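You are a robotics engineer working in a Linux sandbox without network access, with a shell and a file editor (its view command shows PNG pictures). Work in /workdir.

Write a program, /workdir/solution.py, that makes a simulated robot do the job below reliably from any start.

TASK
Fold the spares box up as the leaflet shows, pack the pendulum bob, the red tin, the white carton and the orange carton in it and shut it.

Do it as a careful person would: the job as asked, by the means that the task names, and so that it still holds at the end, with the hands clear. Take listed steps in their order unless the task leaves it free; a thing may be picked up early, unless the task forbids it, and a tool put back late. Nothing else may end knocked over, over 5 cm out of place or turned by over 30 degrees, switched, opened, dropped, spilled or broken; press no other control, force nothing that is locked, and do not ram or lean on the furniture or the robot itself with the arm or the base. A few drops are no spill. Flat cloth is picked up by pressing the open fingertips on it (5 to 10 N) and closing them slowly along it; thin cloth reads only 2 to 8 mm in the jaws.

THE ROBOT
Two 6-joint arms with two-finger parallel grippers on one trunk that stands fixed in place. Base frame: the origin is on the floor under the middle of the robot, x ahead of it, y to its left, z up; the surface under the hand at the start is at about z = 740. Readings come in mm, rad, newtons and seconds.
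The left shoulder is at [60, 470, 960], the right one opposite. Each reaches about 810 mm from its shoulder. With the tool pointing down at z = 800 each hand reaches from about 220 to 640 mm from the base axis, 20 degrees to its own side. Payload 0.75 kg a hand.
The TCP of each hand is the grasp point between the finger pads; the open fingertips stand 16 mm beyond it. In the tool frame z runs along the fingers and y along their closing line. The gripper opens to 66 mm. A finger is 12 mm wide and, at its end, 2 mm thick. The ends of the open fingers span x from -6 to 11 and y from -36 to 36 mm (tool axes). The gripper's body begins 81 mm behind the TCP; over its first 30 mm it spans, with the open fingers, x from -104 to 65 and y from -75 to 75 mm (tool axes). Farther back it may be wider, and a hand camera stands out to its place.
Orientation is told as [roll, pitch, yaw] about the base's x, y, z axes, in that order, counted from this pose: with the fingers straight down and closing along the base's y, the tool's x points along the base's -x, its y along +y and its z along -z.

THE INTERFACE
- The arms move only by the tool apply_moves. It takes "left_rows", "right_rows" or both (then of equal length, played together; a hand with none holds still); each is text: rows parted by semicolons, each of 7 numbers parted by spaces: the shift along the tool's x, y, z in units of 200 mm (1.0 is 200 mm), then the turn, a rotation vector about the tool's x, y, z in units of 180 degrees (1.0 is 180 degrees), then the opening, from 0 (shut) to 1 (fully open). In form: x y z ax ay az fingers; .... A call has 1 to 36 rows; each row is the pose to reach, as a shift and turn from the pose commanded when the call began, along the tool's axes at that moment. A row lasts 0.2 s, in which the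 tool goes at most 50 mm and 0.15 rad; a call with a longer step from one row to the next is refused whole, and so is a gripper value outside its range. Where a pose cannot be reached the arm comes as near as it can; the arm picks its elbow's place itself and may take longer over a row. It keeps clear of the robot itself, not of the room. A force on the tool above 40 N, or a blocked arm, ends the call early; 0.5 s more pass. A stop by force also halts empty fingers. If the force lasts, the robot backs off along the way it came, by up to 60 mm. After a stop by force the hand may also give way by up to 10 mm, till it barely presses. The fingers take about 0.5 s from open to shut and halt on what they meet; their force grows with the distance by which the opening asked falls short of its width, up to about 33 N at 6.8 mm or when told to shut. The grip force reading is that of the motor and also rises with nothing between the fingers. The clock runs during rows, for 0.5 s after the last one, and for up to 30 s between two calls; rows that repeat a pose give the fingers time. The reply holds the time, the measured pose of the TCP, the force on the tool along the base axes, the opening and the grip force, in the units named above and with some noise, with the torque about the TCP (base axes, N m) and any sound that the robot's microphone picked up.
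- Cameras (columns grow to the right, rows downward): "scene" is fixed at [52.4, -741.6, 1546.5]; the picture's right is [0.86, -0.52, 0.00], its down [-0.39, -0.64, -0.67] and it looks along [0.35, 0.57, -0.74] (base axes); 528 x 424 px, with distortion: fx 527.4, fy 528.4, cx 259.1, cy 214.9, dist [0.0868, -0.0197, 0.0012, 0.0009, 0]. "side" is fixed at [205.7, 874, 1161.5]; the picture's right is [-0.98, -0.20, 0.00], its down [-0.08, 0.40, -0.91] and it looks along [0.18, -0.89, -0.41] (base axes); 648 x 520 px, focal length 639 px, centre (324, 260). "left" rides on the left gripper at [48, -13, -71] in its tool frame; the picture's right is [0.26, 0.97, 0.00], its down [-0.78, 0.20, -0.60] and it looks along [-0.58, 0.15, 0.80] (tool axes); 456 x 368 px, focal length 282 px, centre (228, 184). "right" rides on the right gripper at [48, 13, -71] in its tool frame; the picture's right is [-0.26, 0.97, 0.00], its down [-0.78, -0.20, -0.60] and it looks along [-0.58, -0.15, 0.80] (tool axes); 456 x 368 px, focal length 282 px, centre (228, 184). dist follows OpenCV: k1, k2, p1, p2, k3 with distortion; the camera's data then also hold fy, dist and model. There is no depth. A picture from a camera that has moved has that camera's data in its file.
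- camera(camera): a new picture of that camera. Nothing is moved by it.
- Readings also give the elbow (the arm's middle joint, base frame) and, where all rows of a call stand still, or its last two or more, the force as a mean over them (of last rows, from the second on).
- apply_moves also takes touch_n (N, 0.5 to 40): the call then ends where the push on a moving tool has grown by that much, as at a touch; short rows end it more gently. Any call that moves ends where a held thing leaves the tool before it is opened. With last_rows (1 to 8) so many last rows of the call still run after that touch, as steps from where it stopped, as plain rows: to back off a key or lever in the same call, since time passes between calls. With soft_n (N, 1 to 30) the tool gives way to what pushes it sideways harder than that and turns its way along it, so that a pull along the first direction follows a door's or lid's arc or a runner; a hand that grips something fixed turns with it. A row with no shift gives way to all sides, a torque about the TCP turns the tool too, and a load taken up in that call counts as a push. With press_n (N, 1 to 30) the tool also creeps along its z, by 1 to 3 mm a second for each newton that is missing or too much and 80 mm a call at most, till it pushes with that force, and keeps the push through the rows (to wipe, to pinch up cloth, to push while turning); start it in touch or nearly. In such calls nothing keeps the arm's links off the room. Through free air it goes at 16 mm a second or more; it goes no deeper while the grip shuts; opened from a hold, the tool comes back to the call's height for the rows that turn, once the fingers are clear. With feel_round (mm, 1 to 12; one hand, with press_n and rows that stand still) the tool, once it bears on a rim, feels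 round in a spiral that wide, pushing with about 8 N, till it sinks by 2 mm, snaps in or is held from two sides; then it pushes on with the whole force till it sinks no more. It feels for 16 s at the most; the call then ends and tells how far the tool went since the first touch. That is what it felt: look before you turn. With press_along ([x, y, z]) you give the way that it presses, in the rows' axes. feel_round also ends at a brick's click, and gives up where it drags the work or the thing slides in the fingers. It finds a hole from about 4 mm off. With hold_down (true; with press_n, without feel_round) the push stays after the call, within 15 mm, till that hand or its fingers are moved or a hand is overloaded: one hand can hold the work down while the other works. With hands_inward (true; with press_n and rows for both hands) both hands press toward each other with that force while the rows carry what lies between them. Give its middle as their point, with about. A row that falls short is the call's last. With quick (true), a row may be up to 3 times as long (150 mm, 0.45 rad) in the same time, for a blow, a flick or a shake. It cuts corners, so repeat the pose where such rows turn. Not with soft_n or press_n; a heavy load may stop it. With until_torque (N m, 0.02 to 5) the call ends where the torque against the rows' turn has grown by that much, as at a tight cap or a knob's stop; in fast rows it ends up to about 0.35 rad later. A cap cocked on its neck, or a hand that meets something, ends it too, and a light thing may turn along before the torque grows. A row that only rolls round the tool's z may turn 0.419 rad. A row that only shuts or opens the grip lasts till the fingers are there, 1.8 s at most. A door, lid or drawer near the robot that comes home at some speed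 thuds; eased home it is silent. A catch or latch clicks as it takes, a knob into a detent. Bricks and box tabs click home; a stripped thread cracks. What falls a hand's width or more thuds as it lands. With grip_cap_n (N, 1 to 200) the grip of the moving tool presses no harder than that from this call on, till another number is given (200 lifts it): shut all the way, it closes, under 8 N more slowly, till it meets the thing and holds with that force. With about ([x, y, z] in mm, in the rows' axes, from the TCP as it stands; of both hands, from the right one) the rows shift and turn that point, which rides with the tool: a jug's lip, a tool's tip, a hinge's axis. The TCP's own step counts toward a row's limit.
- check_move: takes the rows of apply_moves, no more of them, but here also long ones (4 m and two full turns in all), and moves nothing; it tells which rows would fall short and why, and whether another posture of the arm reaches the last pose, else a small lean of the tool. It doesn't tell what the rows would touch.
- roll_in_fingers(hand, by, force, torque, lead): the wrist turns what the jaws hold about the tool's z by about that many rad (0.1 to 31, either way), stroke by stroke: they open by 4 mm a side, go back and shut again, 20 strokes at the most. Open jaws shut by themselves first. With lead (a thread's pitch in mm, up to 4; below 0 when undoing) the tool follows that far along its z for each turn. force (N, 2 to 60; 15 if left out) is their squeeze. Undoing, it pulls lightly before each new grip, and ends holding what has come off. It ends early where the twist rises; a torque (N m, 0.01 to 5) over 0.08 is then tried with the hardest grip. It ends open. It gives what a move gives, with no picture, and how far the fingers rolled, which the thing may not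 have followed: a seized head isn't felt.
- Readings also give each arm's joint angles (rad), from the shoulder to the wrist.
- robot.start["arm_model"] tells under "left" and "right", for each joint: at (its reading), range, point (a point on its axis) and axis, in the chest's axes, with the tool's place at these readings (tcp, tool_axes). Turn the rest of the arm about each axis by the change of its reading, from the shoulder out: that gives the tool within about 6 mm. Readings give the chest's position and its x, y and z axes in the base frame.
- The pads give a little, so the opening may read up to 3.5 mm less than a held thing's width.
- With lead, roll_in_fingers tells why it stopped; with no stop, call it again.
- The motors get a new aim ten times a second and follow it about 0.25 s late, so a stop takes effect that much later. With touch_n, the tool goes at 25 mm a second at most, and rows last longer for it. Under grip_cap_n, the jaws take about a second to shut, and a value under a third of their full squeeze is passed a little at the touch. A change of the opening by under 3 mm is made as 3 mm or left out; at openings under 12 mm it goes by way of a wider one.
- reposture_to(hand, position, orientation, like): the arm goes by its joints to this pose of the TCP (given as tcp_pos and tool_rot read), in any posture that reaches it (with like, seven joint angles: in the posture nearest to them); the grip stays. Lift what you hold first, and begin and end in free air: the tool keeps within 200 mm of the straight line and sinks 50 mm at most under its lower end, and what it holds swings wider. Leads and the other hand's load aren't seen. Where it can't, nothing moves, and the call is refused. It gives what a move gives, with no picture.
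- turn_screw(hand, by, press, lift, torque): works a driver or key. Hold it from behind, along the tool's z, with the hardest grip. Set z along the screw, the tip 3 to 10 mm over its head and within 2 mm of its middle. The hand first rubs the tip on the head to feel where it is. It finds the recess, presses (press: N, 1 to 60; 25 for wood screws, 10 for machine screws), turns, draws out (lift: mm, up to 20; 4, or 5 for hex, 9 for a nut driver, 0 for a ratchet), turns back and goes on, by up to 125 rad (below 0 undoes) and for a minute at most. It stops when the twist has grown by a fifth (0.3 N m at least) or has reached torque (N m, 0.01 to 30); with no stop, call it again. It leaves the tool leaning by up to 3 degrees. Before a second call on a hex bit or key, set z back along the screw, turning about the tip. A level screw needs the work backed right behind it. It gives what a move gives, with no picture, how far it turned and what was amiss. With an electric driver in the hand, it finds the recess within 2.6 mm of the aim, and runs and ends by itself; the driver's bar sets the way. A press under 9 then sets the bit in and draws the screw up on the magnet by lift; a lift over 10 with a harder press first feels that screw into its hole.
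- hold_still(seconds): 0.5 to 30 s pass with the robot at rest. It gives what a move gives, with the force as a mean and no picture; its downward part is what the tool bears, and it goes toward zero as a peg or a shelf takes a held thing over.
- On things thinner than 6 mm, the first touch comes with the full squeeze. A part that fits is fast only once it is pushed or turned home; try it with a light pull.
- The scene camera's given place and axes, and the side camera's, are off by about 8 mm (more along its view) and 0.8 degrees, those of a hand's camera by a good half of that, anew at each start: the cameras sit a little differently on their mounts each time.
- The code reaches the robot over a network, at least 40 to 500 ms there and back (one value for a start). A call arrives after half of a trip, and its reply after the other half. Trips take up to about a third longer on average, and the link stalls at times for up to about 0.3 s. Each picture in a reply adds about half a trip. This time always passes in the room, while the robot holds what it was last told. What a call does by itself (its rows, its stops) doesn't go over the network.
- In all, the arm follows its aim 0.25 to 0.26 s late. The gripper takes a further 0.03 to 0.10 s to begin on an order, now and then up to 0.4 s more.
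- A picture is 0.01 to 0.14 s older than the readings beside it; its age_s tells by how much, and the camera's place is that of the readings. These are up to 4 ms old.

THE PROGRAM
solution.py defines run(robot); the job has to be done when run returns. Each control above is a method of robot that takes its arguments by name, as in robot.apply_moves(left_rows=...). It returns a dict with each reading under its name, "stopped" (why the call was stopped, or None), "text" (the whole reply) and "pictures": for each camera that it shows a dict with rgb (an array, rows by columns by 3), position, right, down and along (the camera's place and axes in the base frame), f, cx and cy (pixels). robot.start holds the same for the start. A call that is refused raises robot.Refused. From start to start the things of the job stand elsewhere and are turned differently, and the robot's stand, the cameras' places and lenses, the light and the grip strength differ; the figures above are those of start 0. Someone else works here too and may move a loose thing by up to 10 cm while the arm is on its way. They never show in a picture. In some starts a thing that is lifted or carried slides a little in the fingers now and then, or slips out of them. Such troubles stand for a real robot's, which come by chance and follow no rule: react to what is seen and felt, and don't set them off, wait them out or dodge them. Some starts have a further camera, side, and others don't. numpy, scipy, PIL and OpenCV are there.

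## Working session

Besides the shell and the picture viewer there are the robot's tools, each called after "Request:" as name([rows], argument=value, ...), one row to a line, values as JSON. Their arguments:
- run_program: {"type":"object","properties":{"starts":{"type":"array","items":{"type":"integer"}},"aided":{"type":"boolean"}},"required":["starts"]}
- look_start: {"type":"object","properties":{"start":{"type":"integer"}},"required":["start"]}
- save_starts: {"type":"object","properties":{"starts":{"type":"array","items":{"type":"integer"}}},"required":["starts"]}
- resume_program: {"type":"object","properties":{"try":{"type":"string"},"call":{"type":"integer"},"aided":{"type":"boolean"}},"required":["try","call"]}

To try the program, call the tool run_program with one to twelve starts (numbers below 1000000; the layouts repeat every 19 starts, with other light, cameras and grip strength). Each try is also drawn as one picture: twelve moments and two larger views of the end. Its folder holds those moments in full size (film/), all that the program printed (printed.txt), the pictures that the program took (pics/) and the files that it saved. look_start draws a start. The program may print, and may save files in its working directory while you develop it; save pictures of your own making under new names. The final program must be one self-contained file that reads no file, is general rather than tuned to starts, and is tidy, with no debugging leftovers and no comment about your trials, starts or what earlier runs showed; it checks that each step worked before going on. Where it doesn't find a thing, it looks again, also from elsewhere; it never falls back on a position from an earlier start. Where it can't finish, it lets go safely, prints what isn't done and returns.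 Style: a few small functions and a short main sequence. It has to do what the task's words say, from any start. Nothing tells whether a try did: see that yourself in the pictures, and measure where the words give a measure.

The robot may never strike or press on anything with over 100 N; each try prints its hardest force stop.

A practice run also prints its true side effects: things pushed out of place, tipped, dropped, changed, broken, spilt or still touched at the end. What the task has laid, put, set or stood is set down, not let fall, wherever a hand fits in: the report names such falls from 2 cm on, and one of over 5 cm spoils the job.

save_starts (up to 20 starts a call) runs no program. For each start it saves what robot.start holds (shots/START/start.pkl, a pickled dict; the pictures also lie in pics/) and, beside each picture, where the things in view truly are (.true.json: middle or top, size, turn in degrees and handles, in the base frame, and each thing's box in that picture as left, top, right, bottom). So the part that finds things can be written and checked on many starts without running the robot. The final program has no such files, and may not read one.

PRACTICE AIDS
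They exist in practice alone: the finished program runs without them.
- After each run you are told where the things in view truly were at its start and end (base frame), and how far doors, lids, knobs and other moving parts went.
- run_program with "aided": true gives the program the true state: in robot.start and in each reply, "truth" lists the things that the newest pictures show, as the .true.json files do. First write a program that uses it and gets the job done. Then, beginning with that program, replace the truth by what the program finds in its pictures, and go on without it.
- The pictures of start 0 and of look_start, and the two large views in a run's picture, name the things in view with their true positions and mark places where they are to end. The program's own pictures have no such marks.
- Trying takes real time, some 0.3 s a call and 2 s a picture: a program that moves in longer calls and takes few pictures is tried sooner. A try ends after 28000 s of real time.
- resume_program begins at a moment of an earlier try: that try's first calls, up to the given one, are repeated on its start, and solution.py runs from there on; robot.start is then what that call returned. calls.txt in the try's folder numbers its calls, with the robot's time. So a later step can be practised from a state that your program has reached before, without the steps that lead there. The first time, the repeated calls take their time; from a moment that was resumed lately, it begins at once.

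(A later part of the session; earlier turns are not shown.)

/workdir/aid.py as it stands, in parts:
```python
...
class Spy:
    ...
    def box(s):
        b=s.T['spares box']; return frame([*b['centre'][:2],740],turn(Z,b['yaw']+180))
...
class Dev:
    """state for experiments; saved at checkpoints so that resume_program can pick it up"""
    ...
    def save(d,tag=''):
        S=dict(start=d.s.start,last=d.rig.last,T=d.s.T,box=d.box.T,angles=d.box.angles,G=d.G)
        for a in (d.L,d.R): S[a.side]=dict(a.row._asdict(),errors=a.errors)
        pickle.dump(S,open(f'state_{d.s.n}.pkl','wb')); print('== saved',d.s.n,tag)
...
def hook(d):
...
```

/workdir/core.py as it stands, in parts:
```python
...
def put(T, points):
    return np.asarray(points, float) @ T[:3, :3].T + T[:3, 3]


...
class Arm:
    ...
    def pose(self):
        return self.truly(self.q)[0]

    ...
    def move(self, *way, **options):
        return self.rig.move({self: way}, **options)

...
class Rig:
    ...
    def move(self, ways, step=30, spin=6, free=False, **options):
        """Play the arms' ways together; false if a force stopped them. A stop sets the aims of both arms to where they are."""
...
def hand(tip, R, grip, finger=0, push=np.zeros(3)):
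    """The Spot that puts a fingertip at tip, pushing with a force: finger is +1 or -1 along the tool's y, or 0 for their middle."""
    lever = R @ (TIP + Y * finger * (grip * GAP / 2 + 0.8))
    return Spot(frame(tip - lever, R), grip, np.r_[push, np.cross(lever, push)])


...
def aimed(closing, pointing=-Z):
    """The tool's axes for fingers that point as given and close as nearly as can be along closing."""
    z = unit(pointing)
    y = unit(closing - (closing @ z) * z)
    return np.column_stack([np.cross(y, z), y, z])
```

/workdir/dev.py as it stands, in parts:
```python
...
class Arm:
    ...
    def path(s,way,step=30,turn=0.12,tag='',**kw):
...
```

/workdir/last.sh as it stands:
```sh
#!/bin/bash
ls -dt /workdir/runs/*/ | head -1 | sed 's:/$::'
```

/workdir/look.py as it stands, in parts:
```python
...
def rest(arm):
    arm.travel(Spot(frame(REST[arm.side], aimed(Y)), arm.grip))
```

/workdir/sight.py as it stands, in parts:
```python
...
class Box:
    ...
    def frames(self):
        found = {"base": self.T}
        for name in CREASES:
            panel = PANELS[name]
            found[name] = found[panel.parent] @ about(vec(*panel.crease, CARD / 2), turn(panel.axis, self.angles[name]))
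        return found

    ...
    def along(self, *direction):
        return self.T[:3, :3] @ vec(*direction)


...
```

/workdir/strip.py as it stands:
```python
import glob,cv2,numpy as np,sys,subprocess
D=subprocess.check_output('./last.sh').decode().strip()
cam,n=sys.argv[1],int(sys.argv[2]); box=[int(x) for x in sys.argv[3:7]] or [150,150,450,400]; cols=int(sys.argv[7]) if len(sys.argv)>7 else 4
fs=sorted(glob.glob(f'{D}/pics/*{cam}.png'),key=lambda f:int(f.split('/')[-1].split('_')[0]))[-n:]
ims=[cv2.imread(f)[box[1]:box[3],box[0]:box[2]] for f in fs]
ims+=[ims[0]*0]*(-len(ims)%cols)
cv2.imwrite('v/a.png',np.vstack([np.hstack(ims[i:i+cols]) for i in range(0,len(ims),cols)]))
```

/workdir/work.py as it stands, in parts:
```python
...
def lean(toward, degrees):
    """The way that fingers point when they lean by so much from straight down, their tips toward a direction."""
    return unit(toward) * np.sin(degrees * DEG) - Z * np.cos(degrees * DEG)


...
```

Request:
resume_program(try="075_start14", call=512, aided=true)

```text
start 14: the program ran to its end; ended at 1082 s after 59 calls; force stops 0; side effects: none; picture: runs/076_start14/film.png
truly, at the start (base frame, mm): spares box middle [365.0, -130.0, 741.0], turned 171.0 degrees; pendulum bob middle [343.0, 99.0, 749.0], turned -134.0 degrees; spares box inside top [365.0, -131.0, 743.0], turned 171.0 degrees; red tin middle [439.0, 160.0, 749.0], turned 12.0 degrees; white carton middle [322.0, 244.0, 749.0], turned 73.0 degrees; orange carton middle [583.0, -30.0, 750.0], turned -1.0 degrees; spares box right side middle [255.0, -112.0, 741.0], turned to 0.0 degrees (shut 90.0, open 0.0); spares box back wall middle [348.0, -240.0, 741.0], turned to -0.0 degrees (shut 90.0,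 open 0.0); spares box front wall middle [382.0, -20.0, 741.0], turned to -0.0 degrees (shut 90.0, open 0.0); spares box right back ear middle [238.0, -222.0, 741.0], turned to 0.0 degrees (shut 90.0, open 0.0); spares box left side middle [475.0, -147.0, 741.0], turned to 0.0 degrees (shut 90.0, open 0.0); spares box right front ear middle [273.0, -1.0, 741.0], turned to -0.0 degrees (shut 90.0, open 0.0); spares box wall top middle [387.0, 8.0, 741.0], turned to -0.0 degrees (shut 90.0, open 0.0); spares box left back ear middle [458.0, -256.0, 741.0], turned to 0.0 degrees (shut 90.0, open 0.0); spares box inner wall middle [391.0, 35.0, 741.0], turned to 0.0 degrees (shut 90.0, open 0.0); spares box left front ear middle [492.0, -36.0, 741.0], turned to -0.0 degrees (shut 90.0, open 0.0)
truly, at the end (base frame, mm): spares box middle [400.0, -34.0, 741.0], turned -172.0 degrees; pendulum bob middle [375.0, -77.0, 752.0], turned -173.0 degrees; spares box inside top [400.0, -36.0, 743.0], turned -172.0 degrees; red tin middle [433.0, -5.0, 752.0], turned 19.0 degrees; white carton middle [322.0, 244.0, 749.0], turned 73.0 degrees; orange carton middle [583.0, -30.0, 750.0], turned -1.0 degrees; pendulum spider middle [452.0, 330.0, 765.0], turned -92.0 degrees; spares box wall top middle [388.0, 49.0, 791.0], turned to 84.9 degrees (shut 90.0, open 0.0); spares box front wall middle [387.0, 52.0, 766.0], turned to 89.4 degrees (shut 90.0, open 0.0); spares box inner wall middle [388.0, 45.0, 767.0], turned to 94.3 degrees (shut 90.0, open 0.0); spares box right lid wing middle [330.0, -124.0, 858.0], turned to 90.3 degrees (shut 90.0, open 0.0); spares box lid middle [414.0, -132.0, 859.0], turned to 51.6 degrees (shut 90.0, open 0.0); yellow carton middle [310.0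, -635.0, 750.0], turned -10.0 degrees; spares box lid flap middle [409.0, -96.0, 949.0], turned to 44.0 degrees (shut 90.0, open 0.0); spares box right back ear middle [353.0, -127.0, 766.0], turned to 86.4 degrees (shut 90.0, open 0.0); green carton middle [450.0, -640.0, 749.0], turned 7.0 degrees
truly, parts that move: spares box right side turns from 90 (shut) to 0 (open) degrees: 0 at the start, 0 to 89.1 on the way, 89.1 at the end; spares box back wall turns from 90 (shut) to 0 (open) degrees: -0 at the start, -0 to 91 on the way, 75.7 at the end; spares box front wall turns from 90 (shut) to 0 (open) degrees: -0 at the start, -0 to 90.6 on the way, 89.4 at the end; spares box right back ear turns from 90 (shut) to 0 (open) degrees: 0 at the start, 0 to 100.1 on the way, 86.4 at the end; spares box left side turns from 90 (shut) to 0 (open) degrees: 0 at the start, 0 to 89.1 on the way, 89.1 at the end; spares box right front ear turns from 90 (shut) to 0 (open) degrees: -0 at the start, -0 to -0 on the way, -0 at the end; spares box wall top turns from 90 (shut) to 0 (open) degrees: -0 at the start, -0 to 84.9 on the way, 84.9 at the end; spares box left back ear turns from 90 (shut) to 0 (open) degrees: 0 at the start, 0 to 101.8 on the way, 88.5 at the end
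```

```bash
cd /workdir; cat $(./last.sh)/log.txt; python3 strip.py scene 20 120 40 440 340 5
```

```text
516 LID x [ -59.4 -282.9  174.4] [ -60.6 -314.1  174. ] [ 9 -7 -2] [ 8  3 -2] g 29.7 0.1 box 390 -55 4 | RB~81.9 LB~82.3 B=25.8 LID=11.6 LW=91.2 RW=90.4 FL=80.0 
530 LID packed [-28.8 351.  174.7] [-32.4 289.3 175.3] [ 7 -5 -3] [ 2  2 -1] g 60.2 0.0 box 392 -54 4 | RB~81.8 LB~82.3 B=25.9 LID=11.4 LW=91.2 RW=90.4 FL=80.0 
== saved 530 
533 LID notch [ 3.6 89.5 43.6] [ 1.3 79.2 52.8] [-2  5 10] [1 0 0] g 12.4 3.7 box 392 -56 3 | RB=81.8 LB=82.3 B~25.9 LID=11.1 LW~91.2 RW=90.4 FL=80.0 
[-0.   0.3  0.9]
536 LID under [  11.  -249.1   90.5] [ -11.4 -249.5   90.5] [-2  5 10] [ 3 -2  3] g 20.8 0.0 box 393 -56 3 | RB~81.8 LB~82.3 B=25.9 LID=11.1 LW=91.2 RW=90.4 FL=80.0 
538 LID (52, 30, 115) [   9.2 -137.8  150. ] [ -13.2 -138.2  150.2] [-1  4 10] [ 1 -1 -8] g 20.8 0.0 box 393 -56 3 | RB~81.8 LB~82.3 B=60.9 LID=18.0 LW=91.2 RW=90.4 FL=80.0 
540 LID (58, 36, 10) [  10.5 -116.6   53.6] [ -11.9 -117.1   53.6] [-3  4 12] [-8 -4  4] g 20.8 0.0 box 393 -56 3 | RB=87.4 LB=87.4 B=63.5 LID=16.1 LW=91.2 RW=90.4 FL~80.0 
542 LID (90, 25, 3) [  8.2 -91.8  50. ] [-14.2 -92.2  50.2] [-3  4 12] [ 0 -4 -6] g 20.8 0.0 box 393 -56 3 | RB=90.0 LB=90.0 B=90.5 LID=16.5 LW=91.2 RW=90.4 FL~80.0 
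544 LID (90, 48, 45) [ 11.9 -66.   73.5] [-10.5 -66.1  73.8] [-4  4 11] [ 1 -5 -6] g 20.8 0.2 box 393 -56 3 | RB=90.1 LB=90.1 B=90.5 LID=45.3 LW=91.2 RW=90.4 FL=79.9 
546 LID (90, 58, 55) [ 11.1 -49.6  78.7] [-11.3 -49.9  78.8] [-3  6 12] [-8 -9  4] g 20.8 0.0 box 393 -56 3 | RB=90.1 LB=90.1 B=90.5 LID=54.9 LW=91.2 RW=90.3 FL=79.9 
== saved 546 
548 LID (90, 66, 65) [ 12.2 -36.4  75.8] [-10.2 -36.8  75.8] [-3  4 12] [ -8 -10   5] g 20.8 0.1 box 393 -56 3 | RB=90.1 LB=90.1 B=90.5 LID=65.6 LW=91.2 RW=90.3 FL=79.9 
550 LID (90, 72, 72) [ 13.2 -29.7  74.6] [ -8.9 -29.9  74.8] [-3  4 11] [-10 -13   7] g 20.5 0.1 box 393 -56 3 | RB=90.1 LB=90.1 B=90.6 LID=69.2 LW=91.2 RW=90.3 FL=80.1 
552 LID (90, 77, 80) [ 19.9 -26.2  74.6] [ -3.3 -26.4  74.5] [-2  6 11] [-15 -21  17] g 21.6 2.9 box 396 -53 4 | RB=91.3 LB=91.9 B=90.7 LID=69.0 LW=91.2 RW=90.3 FL=81.6 
554 LID (90, 82, 85) [ 24.7 -22.5  74.6] [  3.1 -22.4  74.5] [-2  8 13] [-16 -27  26] g 20.0 5.0 box 401 -49 5 | RB=100.1 LB=101.8 B=91.0 LID=68.6 LW=91.2 RW=90.3 FL=82.5 
== saved 554 
557 LID horn off [13.7 -7.1 64.9] [-6.5 -7.2 65. ] [ 1  0 -7] [-1 -1  5] g 18.6 0.1 box 398 -38 8 | RB=90.0 LB=90.0 B=90.5 LID=80.0 LW=91.2 RW=90.3 FL=68.2 
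559 LID (90, 87, 90, 60, 5) [14.  -5.5 59. ] [-6.2 -5.6 59.1] [ 2  0 -6] [ -8 -12  12] g 18.6 0.0 box 398 -37 8 | RB=90.1 LB=90.1 B=90.6 LID=85.3 LW=91.2 RW=90.3 FL~68.2 
561 LID (90, 90, 90, 60, 8) [14.5 -3.9 57.2] [-5.7 -4.1 57.2] [ 1  0 -7] [ -9 -11  17] g 18.6 0.0 box 399 -36 8 | RB=90.1 LB=90.1 B=90.6 LID=86.8 LW=91.2 RW=90.3 FL~68.2 
563 LID (90, 90, 90, 60, 15) [14.8 -3.4 56.6] [-5.4 -3.7 56.5] [ 1 -1 -6] [ 1 -3 22] g 18.6 0.4 box 399 -36 8 | RB=90.1 LB=90.1 B=90.5 LID=87.4 LW=91.2 RW=90.3 FL~68.2 
== saved 563 
565 LID up [13.7  0.9 62.5] [-6.5  0.5 62.5] [ 2 -1 -5] [ 7  5 -6] g 18.6 0.0 box 400 -34 8 | RB=89.9 LB=89.9 B=90.4 LID=83.5 LW=91.2 RW=90.3 FL~68.2 
567 LID up [  9.4  -0.3 138.1] [-10.8  -0.7 138.2] [ 2 -1 -6] [ 0  0 -7] g 18.6 0.1 box 400 -34 8 | RB=88.5 LB=88.5 B=75.7 LID=57.8 LW=91.2 RW=90.3 FL=44.0 
570 LID later [ -63.1 -330.3  174.8] [ -63.9 -350.5  174.5] [ 2 -1 -4] [10  2 -3] g 18.6 0.0 box 400 -34 8 | RB=86.4 LB~88.5 B~75.7 LID=51.6 LW~91.2 RW=90.3 FL=44.0 
== saved 571 
```

View /workdir/v/a.png

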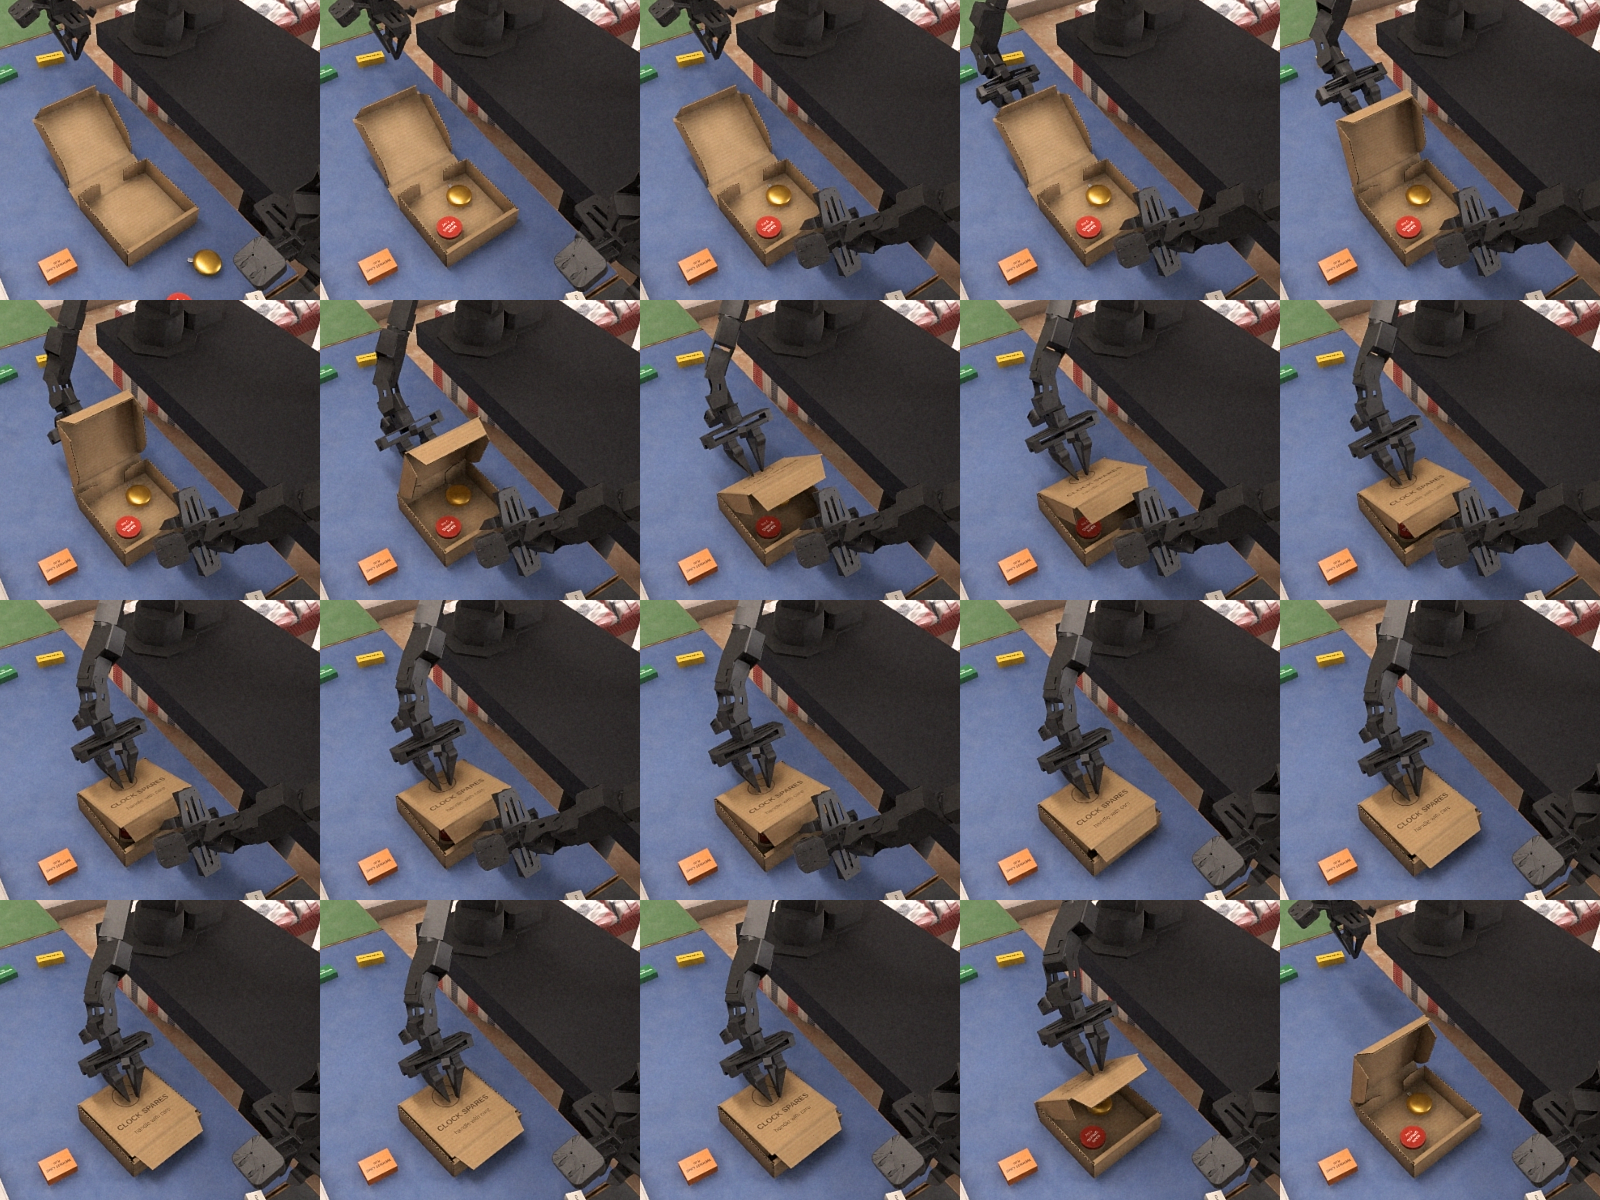

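```bash
cd /workdir
cp solution.py old/close1.py; cat > solution.py <<'E'
import sys; sys.path.insert(0,'/workdir')
from aid import *
from work import *
import work
@guard
def run(s):
    d=Dev(s,('076_start14',546)); R,L=d.R,d.L; hook(d); s.hide=('RF','LF','RS','LS','F','RB','LB'); n=work.note
    d.cam='scene'; d.arm=R; box=d.box; v=box.along(0,1,0); u=box.along(1,0,0)
    SG=1 if aimed(u,lean(v,60))[2,0]>0 else -1
    def spot(B,LID,at,pitch,push=0,clear=0):
        T=Box(box.T,{'back wall':B,'lid':LID}).frames()['lid']
        return hand(put(T,(0,-135.7-at,-4-clear)),aimed(SG*u,lean(v,90-pitch)),0.3,0,T[:3,2]*push)
    R.move(spot(90,65,65,55,4),step=4); n('lid',65)
    k=1 if L.pose[:3,1]@v>0 else -1
    fence=lambda at,z,sl=18: hand(box.at(0,at,z),aimed(k*v,lean(-v,sl)),0,-k,-v*2)
    L.move(fence(95,55,45),fence(105,60,35),fence(105,60),step=10); d.arm=L; n('lid','back')
    L.move(fence(76,58),step=5); n('lid','fence'); d.arm=R
    for w in (90,70,70,55,4),(90,74,74,55,4),(90,77,77,55,4),(90,80,80,55,4):
        R.move(spot(*w),step=4); n('lid',w[:3])
    d.save()
    L.move(fence(110,62),fence(140,110),step=8,free=True); rest(L); n('lid','horn off')
    for w in (90,85,85,60,5),(90,90,90,60,5),(90,90,90,60,10),(90,90,90,60,15):
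        R.move(spot(*w),step=4); n('lid',w)
    d.save()
    R.move(spot(90,90,90,60),spot(90,90,90,60,0,10),step=4); n('lid','up')
    R.move(spot(90,90,90,60,0,90),free=True); n('lid','up'); rest(R); s.hold_still(seconds=10); n('lid','later'); d.save()
E
```

```text
(no output)
```

Request:
resume_program(try="076_start14", call=546, aided=true)

```text
start 14: the program ran to its end; ended at 1088 s after 32 calls; force stops 0; side effects: none; picture: runs/077_start14/film.png
truly, at the start (base frame, mm): spares box middle [365.0, -130.0, 741.0], turned 171.0 degrees; pendulum bob middle [343.0, 99.0, 749.0], turned -134.0 degrees; spares box inside top [365.0, -131.0, 743.0], turned 171.0 degrees; red tin middle [439.0, 160.0, 749.0], turned 12.0 degrees; white carton middle [322.0, 244.0, 749.0], turned 73.0 degrees; orange carton middle [583.0, -30.0, 750.0], turned -1.0 degrees; spares box right side middle [255.0, -112.0, 741.0], turned to 0.0 degrees (shut 90.0, open 0.0); spares box back wall middle [348.0, -240.0, 741.0], turned to -0.0 degrees (shut 90.0, open 0.0); spares box front wall middle [382.0, -20.0, 741.0], turned to -0.0 degrees (shut 90.0, open 0.0); spares box right back ear middle [238.0, -222.0, 741.0], turned to 0.0 degrees (shut 90.0, open 0.0); spares box left side middle [475.0, -147.0, 741.0], turned to 0.0 degrees (shut 90.0, open 0.0); spares box right front ear middle [273.0, -1.0, 741.0], turned to -0.0 degrees (shut 90.0, open 0.0); spares box wall top middle [387.0, 8.0, 741.0], turned to -0.0 degrees (shut 90.0, open 0.0); spares box left back ear middle [458.0, -256.0, 741.0], turned to 0.0 degrees (shut 90.0, open 0.0); spares box inner wall middle [391.0, 35.0, 741.0], turned to 0.0 degrees (shut 90.0, open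 0.0); spares box left front ear middle [492.0, -36.0, 741.0], turned to -0.0 degrees (shut 90.0, open 0.0)
truly, at the end (base frame, mm): spares box middle [398.0, -41.0, 741.0], turned -176.0 degrees; pendulum bob middle [371.0, -82.0, 752.0], turned -176.0 degrees; spares box inside top [398.0, -43.0, 743.0], turned -176.0 degrees; red tin middle [433.0, -13.0, 752.0], turned 16.0 degrees; white carton middle [322.0, 244.0, 749.0], turned 73.0 degrees; orange carton middle [583.0, -30.0, 750.0], turned -1.0 degrees; pendulum spider middle [452.0, 330.0, 765.0], turned -92.0 degrees; spares box wall top middle [392.0, 42.0, 791.0], turned to 83.5 degrees (shut 90.0, open 0.0); spares box front wall middle [391.0, 45.0, 766.0], turned to 89.4 degrees (shut 90.0, open 0.0); spares box lid flap middle [392.0, 34.0, 777.0], turned to 88.8 degrees (shut 90.0, open 0.0); spares box inner wall middle [392.0, 38.0, 767.0], turned to 95.6 degrees (shut 90.0, open 0.0); yellow carton middle [310.0, -635.0, 750.0], turned -10.0 degrees; spares box right back ear middle [346.0, -129.0, 766.0], turned to 89.4 degrees (shut 90.0, open 0.0); spares box back wall middle [405.0, -129.0, 766.0], turned to 87.2 degrees (shut 90.0, open 0.0); green carton middle [450.0, -640.0, 749.0], turned 7.0 degrees; spares box left back ear middle [464.0, -120.0, 766.0], turned to 89.4 degrees (shut 90.0, open 0.0)
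truly, parts that move: spares box right side turns from 90 (shut) to 0 (open) degrees: 0 at the start, 0 to 89.4 on the way, 89.4 at the end; spares box back wall turns from 90 (shut) to 0 (open) degrees: -0 at the start, -0 to 90.5 on the way, 87.2 at the end; spares box front wall turns from 90 (shut) to 0 (open) degrees: -0 at the start, -0 to 90.5 on the way, 89.4 at the end; spares box right back ear turns from 90 (shut) to 0 (open) degrees: 0 at the start, 0 to 90.1 on the way, 89.4 at the end; spares box left side turns from 90 (shut) to 0 (open) degrees: 0 at the start, 0 to 89.4 on the way, 89.4 at the end; spares box right front ear turns from 90 (shut) to 0 (open) degrees: -0 at the start, -0 to -0 on the way, -0 at the end; spares box wall top turns from 90 (shut) to 0 (open) degrees: -0 at the start, -0 to 83.5 on the way, 83.5 at the end; spares box left back ear turns from 90 (shut) to 0 (open) degrees: 0 at the start, 0 to 90.1 on the way, 89.4 at the end
```

```bash
cd /workdir; cat $(./last.sh)/log.txt; python3 strip.py scene 15 150 100 430 340 5
```

```text
548 LID 65 [ 11.6 -37.   76.5] [-10.8 -37.   76.6] [-4  5 11] [-8 -9  4] g 20.8 0.0 box 393 -56 3 | T=83.2 I=95.9 B=90.5 LID=64.3 LW=91.2 RW=90.3 FL=79.9 
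550 LID back [ -3.9 102.6  58.6] [ -3.9 101.1  59.1] [-8 10  2] [-6 -8  3] g 0.0 23.7 box 392 -55 4 | T=83.4 I=95.7 B=90.5 LID=64.5 LW=91.2 RW=90.3 FL=79.9 
552 LID fence [-0.7 78.5 55. ] [-0.7 77.  55.5] [-10  13   1] [-6 -6  4] g 0.0 23.7 box 392 -55 4 | T=83.4 I=95.7 B=90.5 LID=64.4 LW=91.2 RW=90.3 FL=98.1 
554 LID (90, 70, 70) [ 12.4 -30.2  75. ] [-10.  -30.2  75.1] [-8 12  1] [ -9 -11   7] g 20.8 0.4 box 393 -53 4 | T=83.4 I=95.7 B=90.5 LID=68.4 LW=91.2 RW=90.3 FL=102.4 
556 LID (90, 74, 74) [ 14.8 -26.3  73.8] [ -7.9 -26.1  73.8] [-6 11  2] [ -7 -10  10] g 21.1 0.6 box 395 -50 4 | T=83.4 I=95.7 B=90.5 LID=69.6 LW=91.2 RW=90.3 FL=103.3 
558 LID (90, 77, 77) [ 18.3 -24.2  73.1] [ -4.4 -23.8  73.1] [-7 13  1] [-11 -15  14] g 21.1 1.7 box 399 -47 3 | T=83.4 I=95.7 B=90.5 LID=70.3 LW=91.2 RW=90.3 FL=102.2 
560 LID (90, 80, 80) [ 21.1 -21.1  72.3] [ -1.8 -20.6  72.2] [-5 13 -1] [-11 -17  17] g 21.3 1.6 box 401 -45 3 | T=83.4 I=95.7 B=90.5 LID=71.1 LW=91.2 RW=90.3 FL=101.2 
== saved 560 
563 LID horn off [ 15.  -14.5  66.2] [ -7.4 -14.2  66.3] [ 9 -8 -2] [-3 -6  4] g 20.8 0.0 box 398 -42 4 | T=83.5 I~95.7 B=90.5 LID=78.6 LW=91.2 RW=90.3 FL=96.4 
565 LID (90, 85, 85, 60, 5) [ 12.4 -10.8  57.1] [-10.  -10.6  57.2] [ 8 -8 -2] [-7 -8  5] g 20.8 0.3 box 398 -42 4 | T=83.5 I~95.7 B=90.5 LID=88.0 LW=91.2 RW=90.3 FL=92.0 
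567 LID (90, 90, 90, 60, 5) [14.4 -5.5 52.9] [-7.7 -5.3 53. ] [ 7 -6 -2] [ -8 -11  10] g 20.5 0.1 box 398 -41 4 | T=83.5 I~95.7 B=90.5 LID=91.8 LW=91.2 RW=90.3 FL=88.6 
569 LID (90, 90, 90, 60, 10) [14.  -4.2 52.3] [-8.4 -4.  52.4] [ 7 -7 -2] [-1 -4 12] g 20.8 0.0 box 398 -41 4 | T=83.5 I~95.7 B=90.5 LID=91.8 LW=91.2 RW=90.3 FL=88.6 
571 LID (90, 90, 90, 60, 15) [14.3 -3.8 51.9] [-8.1 -3.6 52.1] [ 7 -6 -3] [ 1 -3 15] g 20.8 0.0 box 398 -41 4 | T=83.5 I~95.7 B=90.5 LID=91.8 LW=91.2 RW=90.3 FL=88.5 
== saved 571 
573 LID up [11.6 -0.4 59.5] [-10.8  -0.3  59.6] [ 5 -6 -2] [ 1  2 -8] g 20.8 0.0 box 398 -41 4 | T=83.5 I~95.7 B=87.2 LID=90.4 LW=91.2 RW=90.3 FL=88.8 
575 LID up [ 10.8  -1.  138.8] [-11.6  -1.1 138.8] [ 6 -4 -3] [ 0  0 -6] g 20.8 0.1 box 398 -41 4 | T=83.5 I~95.7 B=87.2 LID=90.4 LW=91.2 RW=90.3 FL=88.8 
578 LID later [ -63.5 -327.2  172.1] [ -64.4 -349.6  171.7] [ 5 -4 -2] [10  2 -1] g 20.8 0.1 box 398 -41 4 | T=83.5 I=95.6 B=87.2 LID~90.4 LW~91.2 RW~90.3 FL=88.8 
== saved 578 
```

View /workdir/v/a.png

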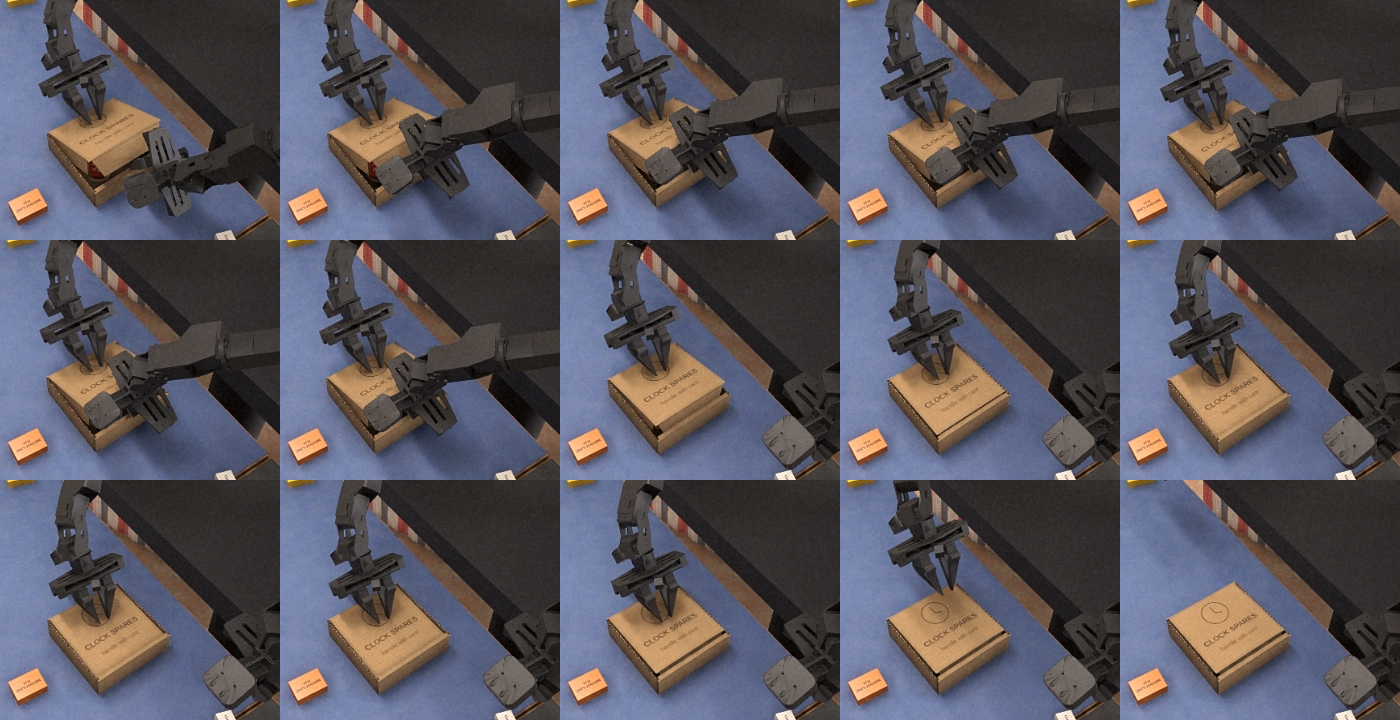

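```bash
cd /workdir; ls; wc -l *.py; cat core.py
```

```text
__pycache__
aid.py
boxfit.py
cal3.py
cal4.py
cal5.py
cal_fit.pkl
calan.py
calan2.py
colstat.py
core.py
dev.py
fold.py
fran.py
kan.py
last.sh
layouts.py
look.py
mont.py
off.py
old
pics
runs
shots
sight.py
solution.py
start0
strip.py
t_cal.py
t_search.py
tips.py
v
viz.py
work.py
   94 aid.py
   80 boxfit.py
   42 cal3.py
   17 cal4.py
   69 cal5.py
   11 calan.py
   31 calan2.py
   19 colstat.py
  260 core.py
  113 dev.py
  129 fold.py
   21 fran.py
    6 kan.py
   26 layouts.py
   50 look.py
   16 mont.py
    8 off.py
  240 sight.py
   26 solution.py
    7 strip.py
   11 t_cal.py
   12 t_search.py
   21 tips.py
   26 viz.py
  403 work.py
 1738 total
import re
from collections import Counter, namedtuple

import numpy as np
import cv2
from scipy.spatial.transform import Rotation

DEG = np.pi / 180
X, Y, Z = np.eye(3)
TABLE = 740.0
JOINTS = [0, 1, 3, 4, 5, 6]
GAP = 66.0
TIP = np.array([2.7, 0.0, 16.0])
STIFFNESS = np.array([82, 295, 283, 46, 60, 15])
STAND = (195, 860)
HULL = np.array([(x, y, z) for y0, z, xs in ((36, 16, (-2, 8)), (75, -75, (-30, 35)), (25, -65, (65,)), (25, -90, (-104,)), (30, -200, (-30, 30)))
                 for x in xs for y in (-y0, y0)], float)
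Row = namedtuple("Row", "aim grip sense wanted load")
Spot = namedtuple("Spot", "T grip load", defaults=[np.zeros(6)])


def vec(*a):
    return np.array(a, float)


def unit(a):
    return a / np.linalg.norm(a)


def turn(axis, degrees):
    return cv2.Rodrigues(unit(vec(*axis)) * degrees * DEG)[0]


def rotvec(R):
    return Rotation.from_matrix(R).as_rotvec()


def frame(p=(0, 0, 0), R=np.eye(3)):
    T = np.eye(4)
    T[:3, :3], T[:3, 3] = R, p
    return T


def twist(x):
    return frame(x[:3], cv2.Rodrigues(vec(*x[3:6]))[0])


def untwist(T):
    return np.r_[T[:3, 3], rotvec(T[:3, :3])]


def camera_frame(picture):
    axes = np.column_stack([picture[name] for name in ("right", "down", "along")])
    return frame(picture["position"], Rotation.from_matrix(axes).as_matrix())


def inv(T):
    return frame(-T[:3, :3].T @ T[:3, 3], T[:3, :3].T)


def put(T, points):
    return np.asarray(points, float) @ T[:3, :3].T + T[:3, 3]


def about(point, R):
    return frame(point - R @ point, R)


def blend(A, B, t):
    R = A[:3, :3] @ cv2.Rodrigues(t * rotvec(A[:3, :3].T @ B[:3, :3]))[0]
    return frame(A[:3, 3] + t * (B[:3, 3] - A[:3, 3]), R)


def clear_of_stand(T):
    points = put(T, HULL)
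    return bool(np.all((points[:, 0] > STAND[0]) | (points[:, 2] > STAND[1])))


class Arm:
    """One arm: its kinematics, the errors of its readings, and moves that allow for joint friction."""

    def __init__(self, rig, side):
        model = rig.robot.start["arm_model"][side]
        chest = vec(*rig.robot.start["chest position"])
        self.rig, self.side = rig, side
        self.zero = vec(*model["at"])[JOINTS]
        self.limits = np.array(model["range"])[JOINTS]
        self.points = np.array(model["point"])[JOINTS] + chest
        self.axes = np.array([unit(vec(*a)) for a in np.array(model["axis"])[JOINTS]])
        self.home = frame(model["tcp"] + chest, Rotation.from_matrix(np.array(model["tool_axes"]).T).as_matrix())
        self.errors = np.zeros(17)
        self.mount = inv(self.forward(self.q)[0]) @ camera_frame(rig.robot.start["pictures"][side])
        self.row = Row(self.q, 1.0, np.zeros(6), self.q, np.zeros(6))

    def read(self, key):
        return self.rig.last[f"{self.side}_{key}"]

    @property
    def q(self):
        return vec(*self.read("joint angles"))[JOINTS]

    @property
    def grip(self):
        return self.row.grip

    @property
    def pose(self):
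        return self.truly(self.q)[0]

    def truly(self, q, errors=None):
        """Where the tool really is at readings q, and its Jacobian: the errors are joint offsets, then the shoulder's shift and tilt."""
        errors = self.errors if errors is None else errors
        T, J, _ = self.forward(q + errors[:6])
        return frame(self.points[1]) @ twist([*errors[6:11], 0]) @ frame(-self.points[1]) @ T, J

    def eye(self, q, errors=None):
        """Where the hand's camera really is at readings q: the last six errors are those of its mount."""
        errors = self.errors if errors is None else errors
        return self.truly(q, errors)[0] @ self.mount @ twist(errors[11:])

    def forward(self, q):
        T, points, axes = np.eye(4), np.zeros((6, 3)), np.zeros((6, 3))
        for j in range(6):
            points[j], axes[j] = put(T, self.points[j]), T[:3, :3] @ self.axes[j]
            T = T @ about(self.points[j], cv2.Rodrigues(self.axes[j] * (q[j] - self.zero[j]))[0])
        T = T @ self.home
        return T, np.vstack([np.cross(axes, T[:3, 3] - points).T, axes.T]), points

    def solve(self, goal, q):
        """Joint readings near q that put the tool truly at goal, and what is left over in mm."""
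        weight = vec(1, 1, 1, 150, 150, 150)
        for _ in range(40):
            T, J = self.truly(q)
            miss = weight * np.r_[goal[:3, 3] - T[:3, 3], rotvec(goal[:3, :3] @ T[:3, :3].T)]
            if np.linalg.norm(miss) < 0.05:
                break
            J = J * weight[:, None]
            dq = np.linalg.solve(J.T @ J + 20 * np.eye(6), J.T @ miss)
            q = np.clip(q + dq * min(1, 0.3 / np.abs(dq).max()), self.limits[:, 0] + 0.04, self.limits[:, 1] - 0.04)
        return q, np.linalg.norm(miss)

    def lag(self, q, sense, press=0):
        """By how much each joint trails its aim when it has last moved in the given sense; pressing down takes weight off the gears."""
        points = self.forward(q)[2]
        reach, borne = np.linalg.norm((points[4] - points[1])[:2]) / 500, max(0.2, abs(1 - press / 14))
        return sense * vec(3, 12 * reach * borne, 8.5 * borne, 4.5, 4.5, 4.5) / 1000 + vec(0, -2 * reach, 0, 0, -1, 0) / 1000

    def plan(self, way, step, spin, slack):
        """Joint aims along straight lines through way, a list of Spots."""
        rows = [self.row]
        last = Spot(self.truly(self.row.wanted)[0], self.grip, self.row.load)
        for goal in way:
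            count = max(rows_between(last.T, goal.T, step, spin), int(np.ceil(np.linalg.norm((goal.load - last.load)[:3]) / 10)))
            for t in np.arange(1, count + 1) / count:
                q, miss = self.solve(blend(last.T, goal.T, t), rows[-1].wanted)
                if miss > slack:
                    raise Stuck(f"the {self.side} hand cannot reach {goal.T[:3, 3].round()}")
                sense = np.clip(rows[-1].sense + (q - rows[-1].wanted) / 0.001, -1, 1)
                load = last.load + t * (goal.load - last.load)
                aim = q + self.lag(q, sense, -load[2]) + self.truly(q)[1].T @ load / 1000 / STIFFNESS
                rows += self.toward(rows[-1].aim, Row(aim, last.grip + t * (goal.grip - last.grip), sense, q, load))
            last = goal
        return rows[1:]

    def toward(self, aim, row):
        """Rows that are short enough, from an aim to a row."""
        parts = rows_between(self.forward(aim)[0], self.forward(row.aim)[0], 46, 8)
        return [row._replace(aim=aim + share * (row.aim - aim)) for share in np.arange(1, parts + 1) / parts]

    def text(self, rows):
        back, lines = inv(self.forward(self.row.aim)[0]), []
        for row in rows:
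            T = back @ self.forward(row.aim)[0]
            lines.append(" ".join(f"{x:.6f}" for x in [*T[:3, 3] / 200, *rotvec(T[:3, :3]) / np.pi, np.clip(row.grip, 0, 1)]))
        return ";".join(lines)

    def move(self, *way, **options):
        return self.rig.move({self: way}, **options)

    def posture(self, T):
        """Joint readings that put the tool at T with the wrist well inside its range, or None."""
        heading = np.arctan2(*(T[:2, 3] - self.points[1, :2])[::-1]) * self.axes[0, 2]
        q = vec(heading, 0.5, 1.4, 0, 1.2, 0)
        tilt = self.truly(q)[0][:3, :3].T @ T[:3, :3]
        q[5] = np.arctan2(tilt[1, 0] - tilt[0, 1], tilt[0, 0] + tilt[1, 1]) * np.sign(self.axes[5] @ self.home[:3, 2])
        q, miss = self.solve(T, q)
        return q if miss < 1 and q[4] > 0.3 and abs(q[5]) < 2.9 and clear_of_stand(T) else None

    def reaches(self, *way):
        return all(self.posture(spot.T) is not None for spot in way)

    def travel(self, *way, **options):
        """Move through free air, turning the wrist the way that its joints allow, and come to rest there."""
        q, grip, legs = self.row.wanted, self.grip, []
        for spot in way:
            goal = self.posture(spot.T)
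            if goal is None:
                raise Stuck(f"the {self.side} hand cannot reach {spot.T[:3, 3].round()}")
            start, count = self.truly(q)[0][:3, 3], int(abs(goal - q).max() / 0.6) + 1
            for t in np.arange(1, count + 1) / count:
                R = self.truly(q + t * (goal - q))[0][:3, :3]
                legs.append(Spot(frame(start + t * (spot.T[:3, 3] - start), R), grip + t * (spot.grip - grip)))
            q, grip = goal, spot.grip
        return self.move(*legs, legs[-1], step=40, spin=7.5, free=True, **options)


def rows_between(A, B, step, spin):
    shift, angle = np.linalg.norm(B[:3, 3] - A[:3, 3]), np.linalg.norm(rotvec(A[:3, :3].T @ B[:3, :3]))
    return int(max(shift / step, angle / (spin * DEG))) + 1


class Stuck(Exception):
    """The job cannot go on."""


class Rig:
    """The robot with its two arms and its newest readings."""

    def __init__(self, robot):
        self.robot, self.last = robot, robot.start
        self.left, self.right = Arm(self, "left"), Arm(self, "right")

    def move(self, ways, step=30, spin=6, free=False, **options):
        """Play the arms' ways together; false if a force stopped them. A stop sets the aims of both arms to where they are."""
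        plans = {arm: arm.plan(way, step, spin, 50 if free else 4) for arm, way in ways.items()}
        while any(plans.values()):
            length = min(36, max(map(len, plans.values())))
            part = {arm: (rows + [rows[-1] if rows else arm.row] * length)[:length] for arm, rows in plans.items()}
            self.last = self.robot.apply_moves(**{f"{arm.side}_rows": arm.text(rows) for arm, rows in part.items()}, **options)
            stopped = self.last["stopped"]
            slipped = re.search(r"row (\d+).*held thing", stopped or "")
            done = int(slipped[1]) if slipped else length
            for arm, rows in part.items():
                arm.row, plans[arm] = rows[done - 1], plans[arm][done:]
            for arm in (self.left, self.right) if stopped else ():
                if slipped:
                    plans[arm] = arm.toward(arm.q, arm.row) + plans.get(arm, [])
                arm.row = arm.row._replace(aim=arm.q, wanted=arm.q, load=np.zeros(6))
            if stopped and not slipped:
                return False
        for arm in ways if free else ():
            arm.row = arm.row._replace(aim=arm.q + arm.lag(arm.q, arm.row.sense), wanted=arm.q, load=np.zeros(6))
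        return True


def hand(tip, R, grip, finger=0, push=np.zeros(3)):
    """The Spot that puts a fingertip at tip, pushing with a force: finger is +1 or -1 along the tool's y, or 0 for their middle."""
    lever = R @ (TIP + Y * finger * (grip * GAP / 2 + 0.8))
    return Spot(frame(tip - lever, R), grip, np.r_[push, np.cross(lever, push)])


def tip_of(T, grip, finger=0):
    return put(T, TIP + Y * finger * (grip * GAP / 2 + 0.8))


def aimed(closing, pointing=-Z):
    """The tool's axes for fingers that point as given and close as nearly as can be along closing."""
    z = unit(pointing)
    y = unit(closing - (closing @ z) * z)
    return np.column_stack([np.cross(y, z), y, z])
```

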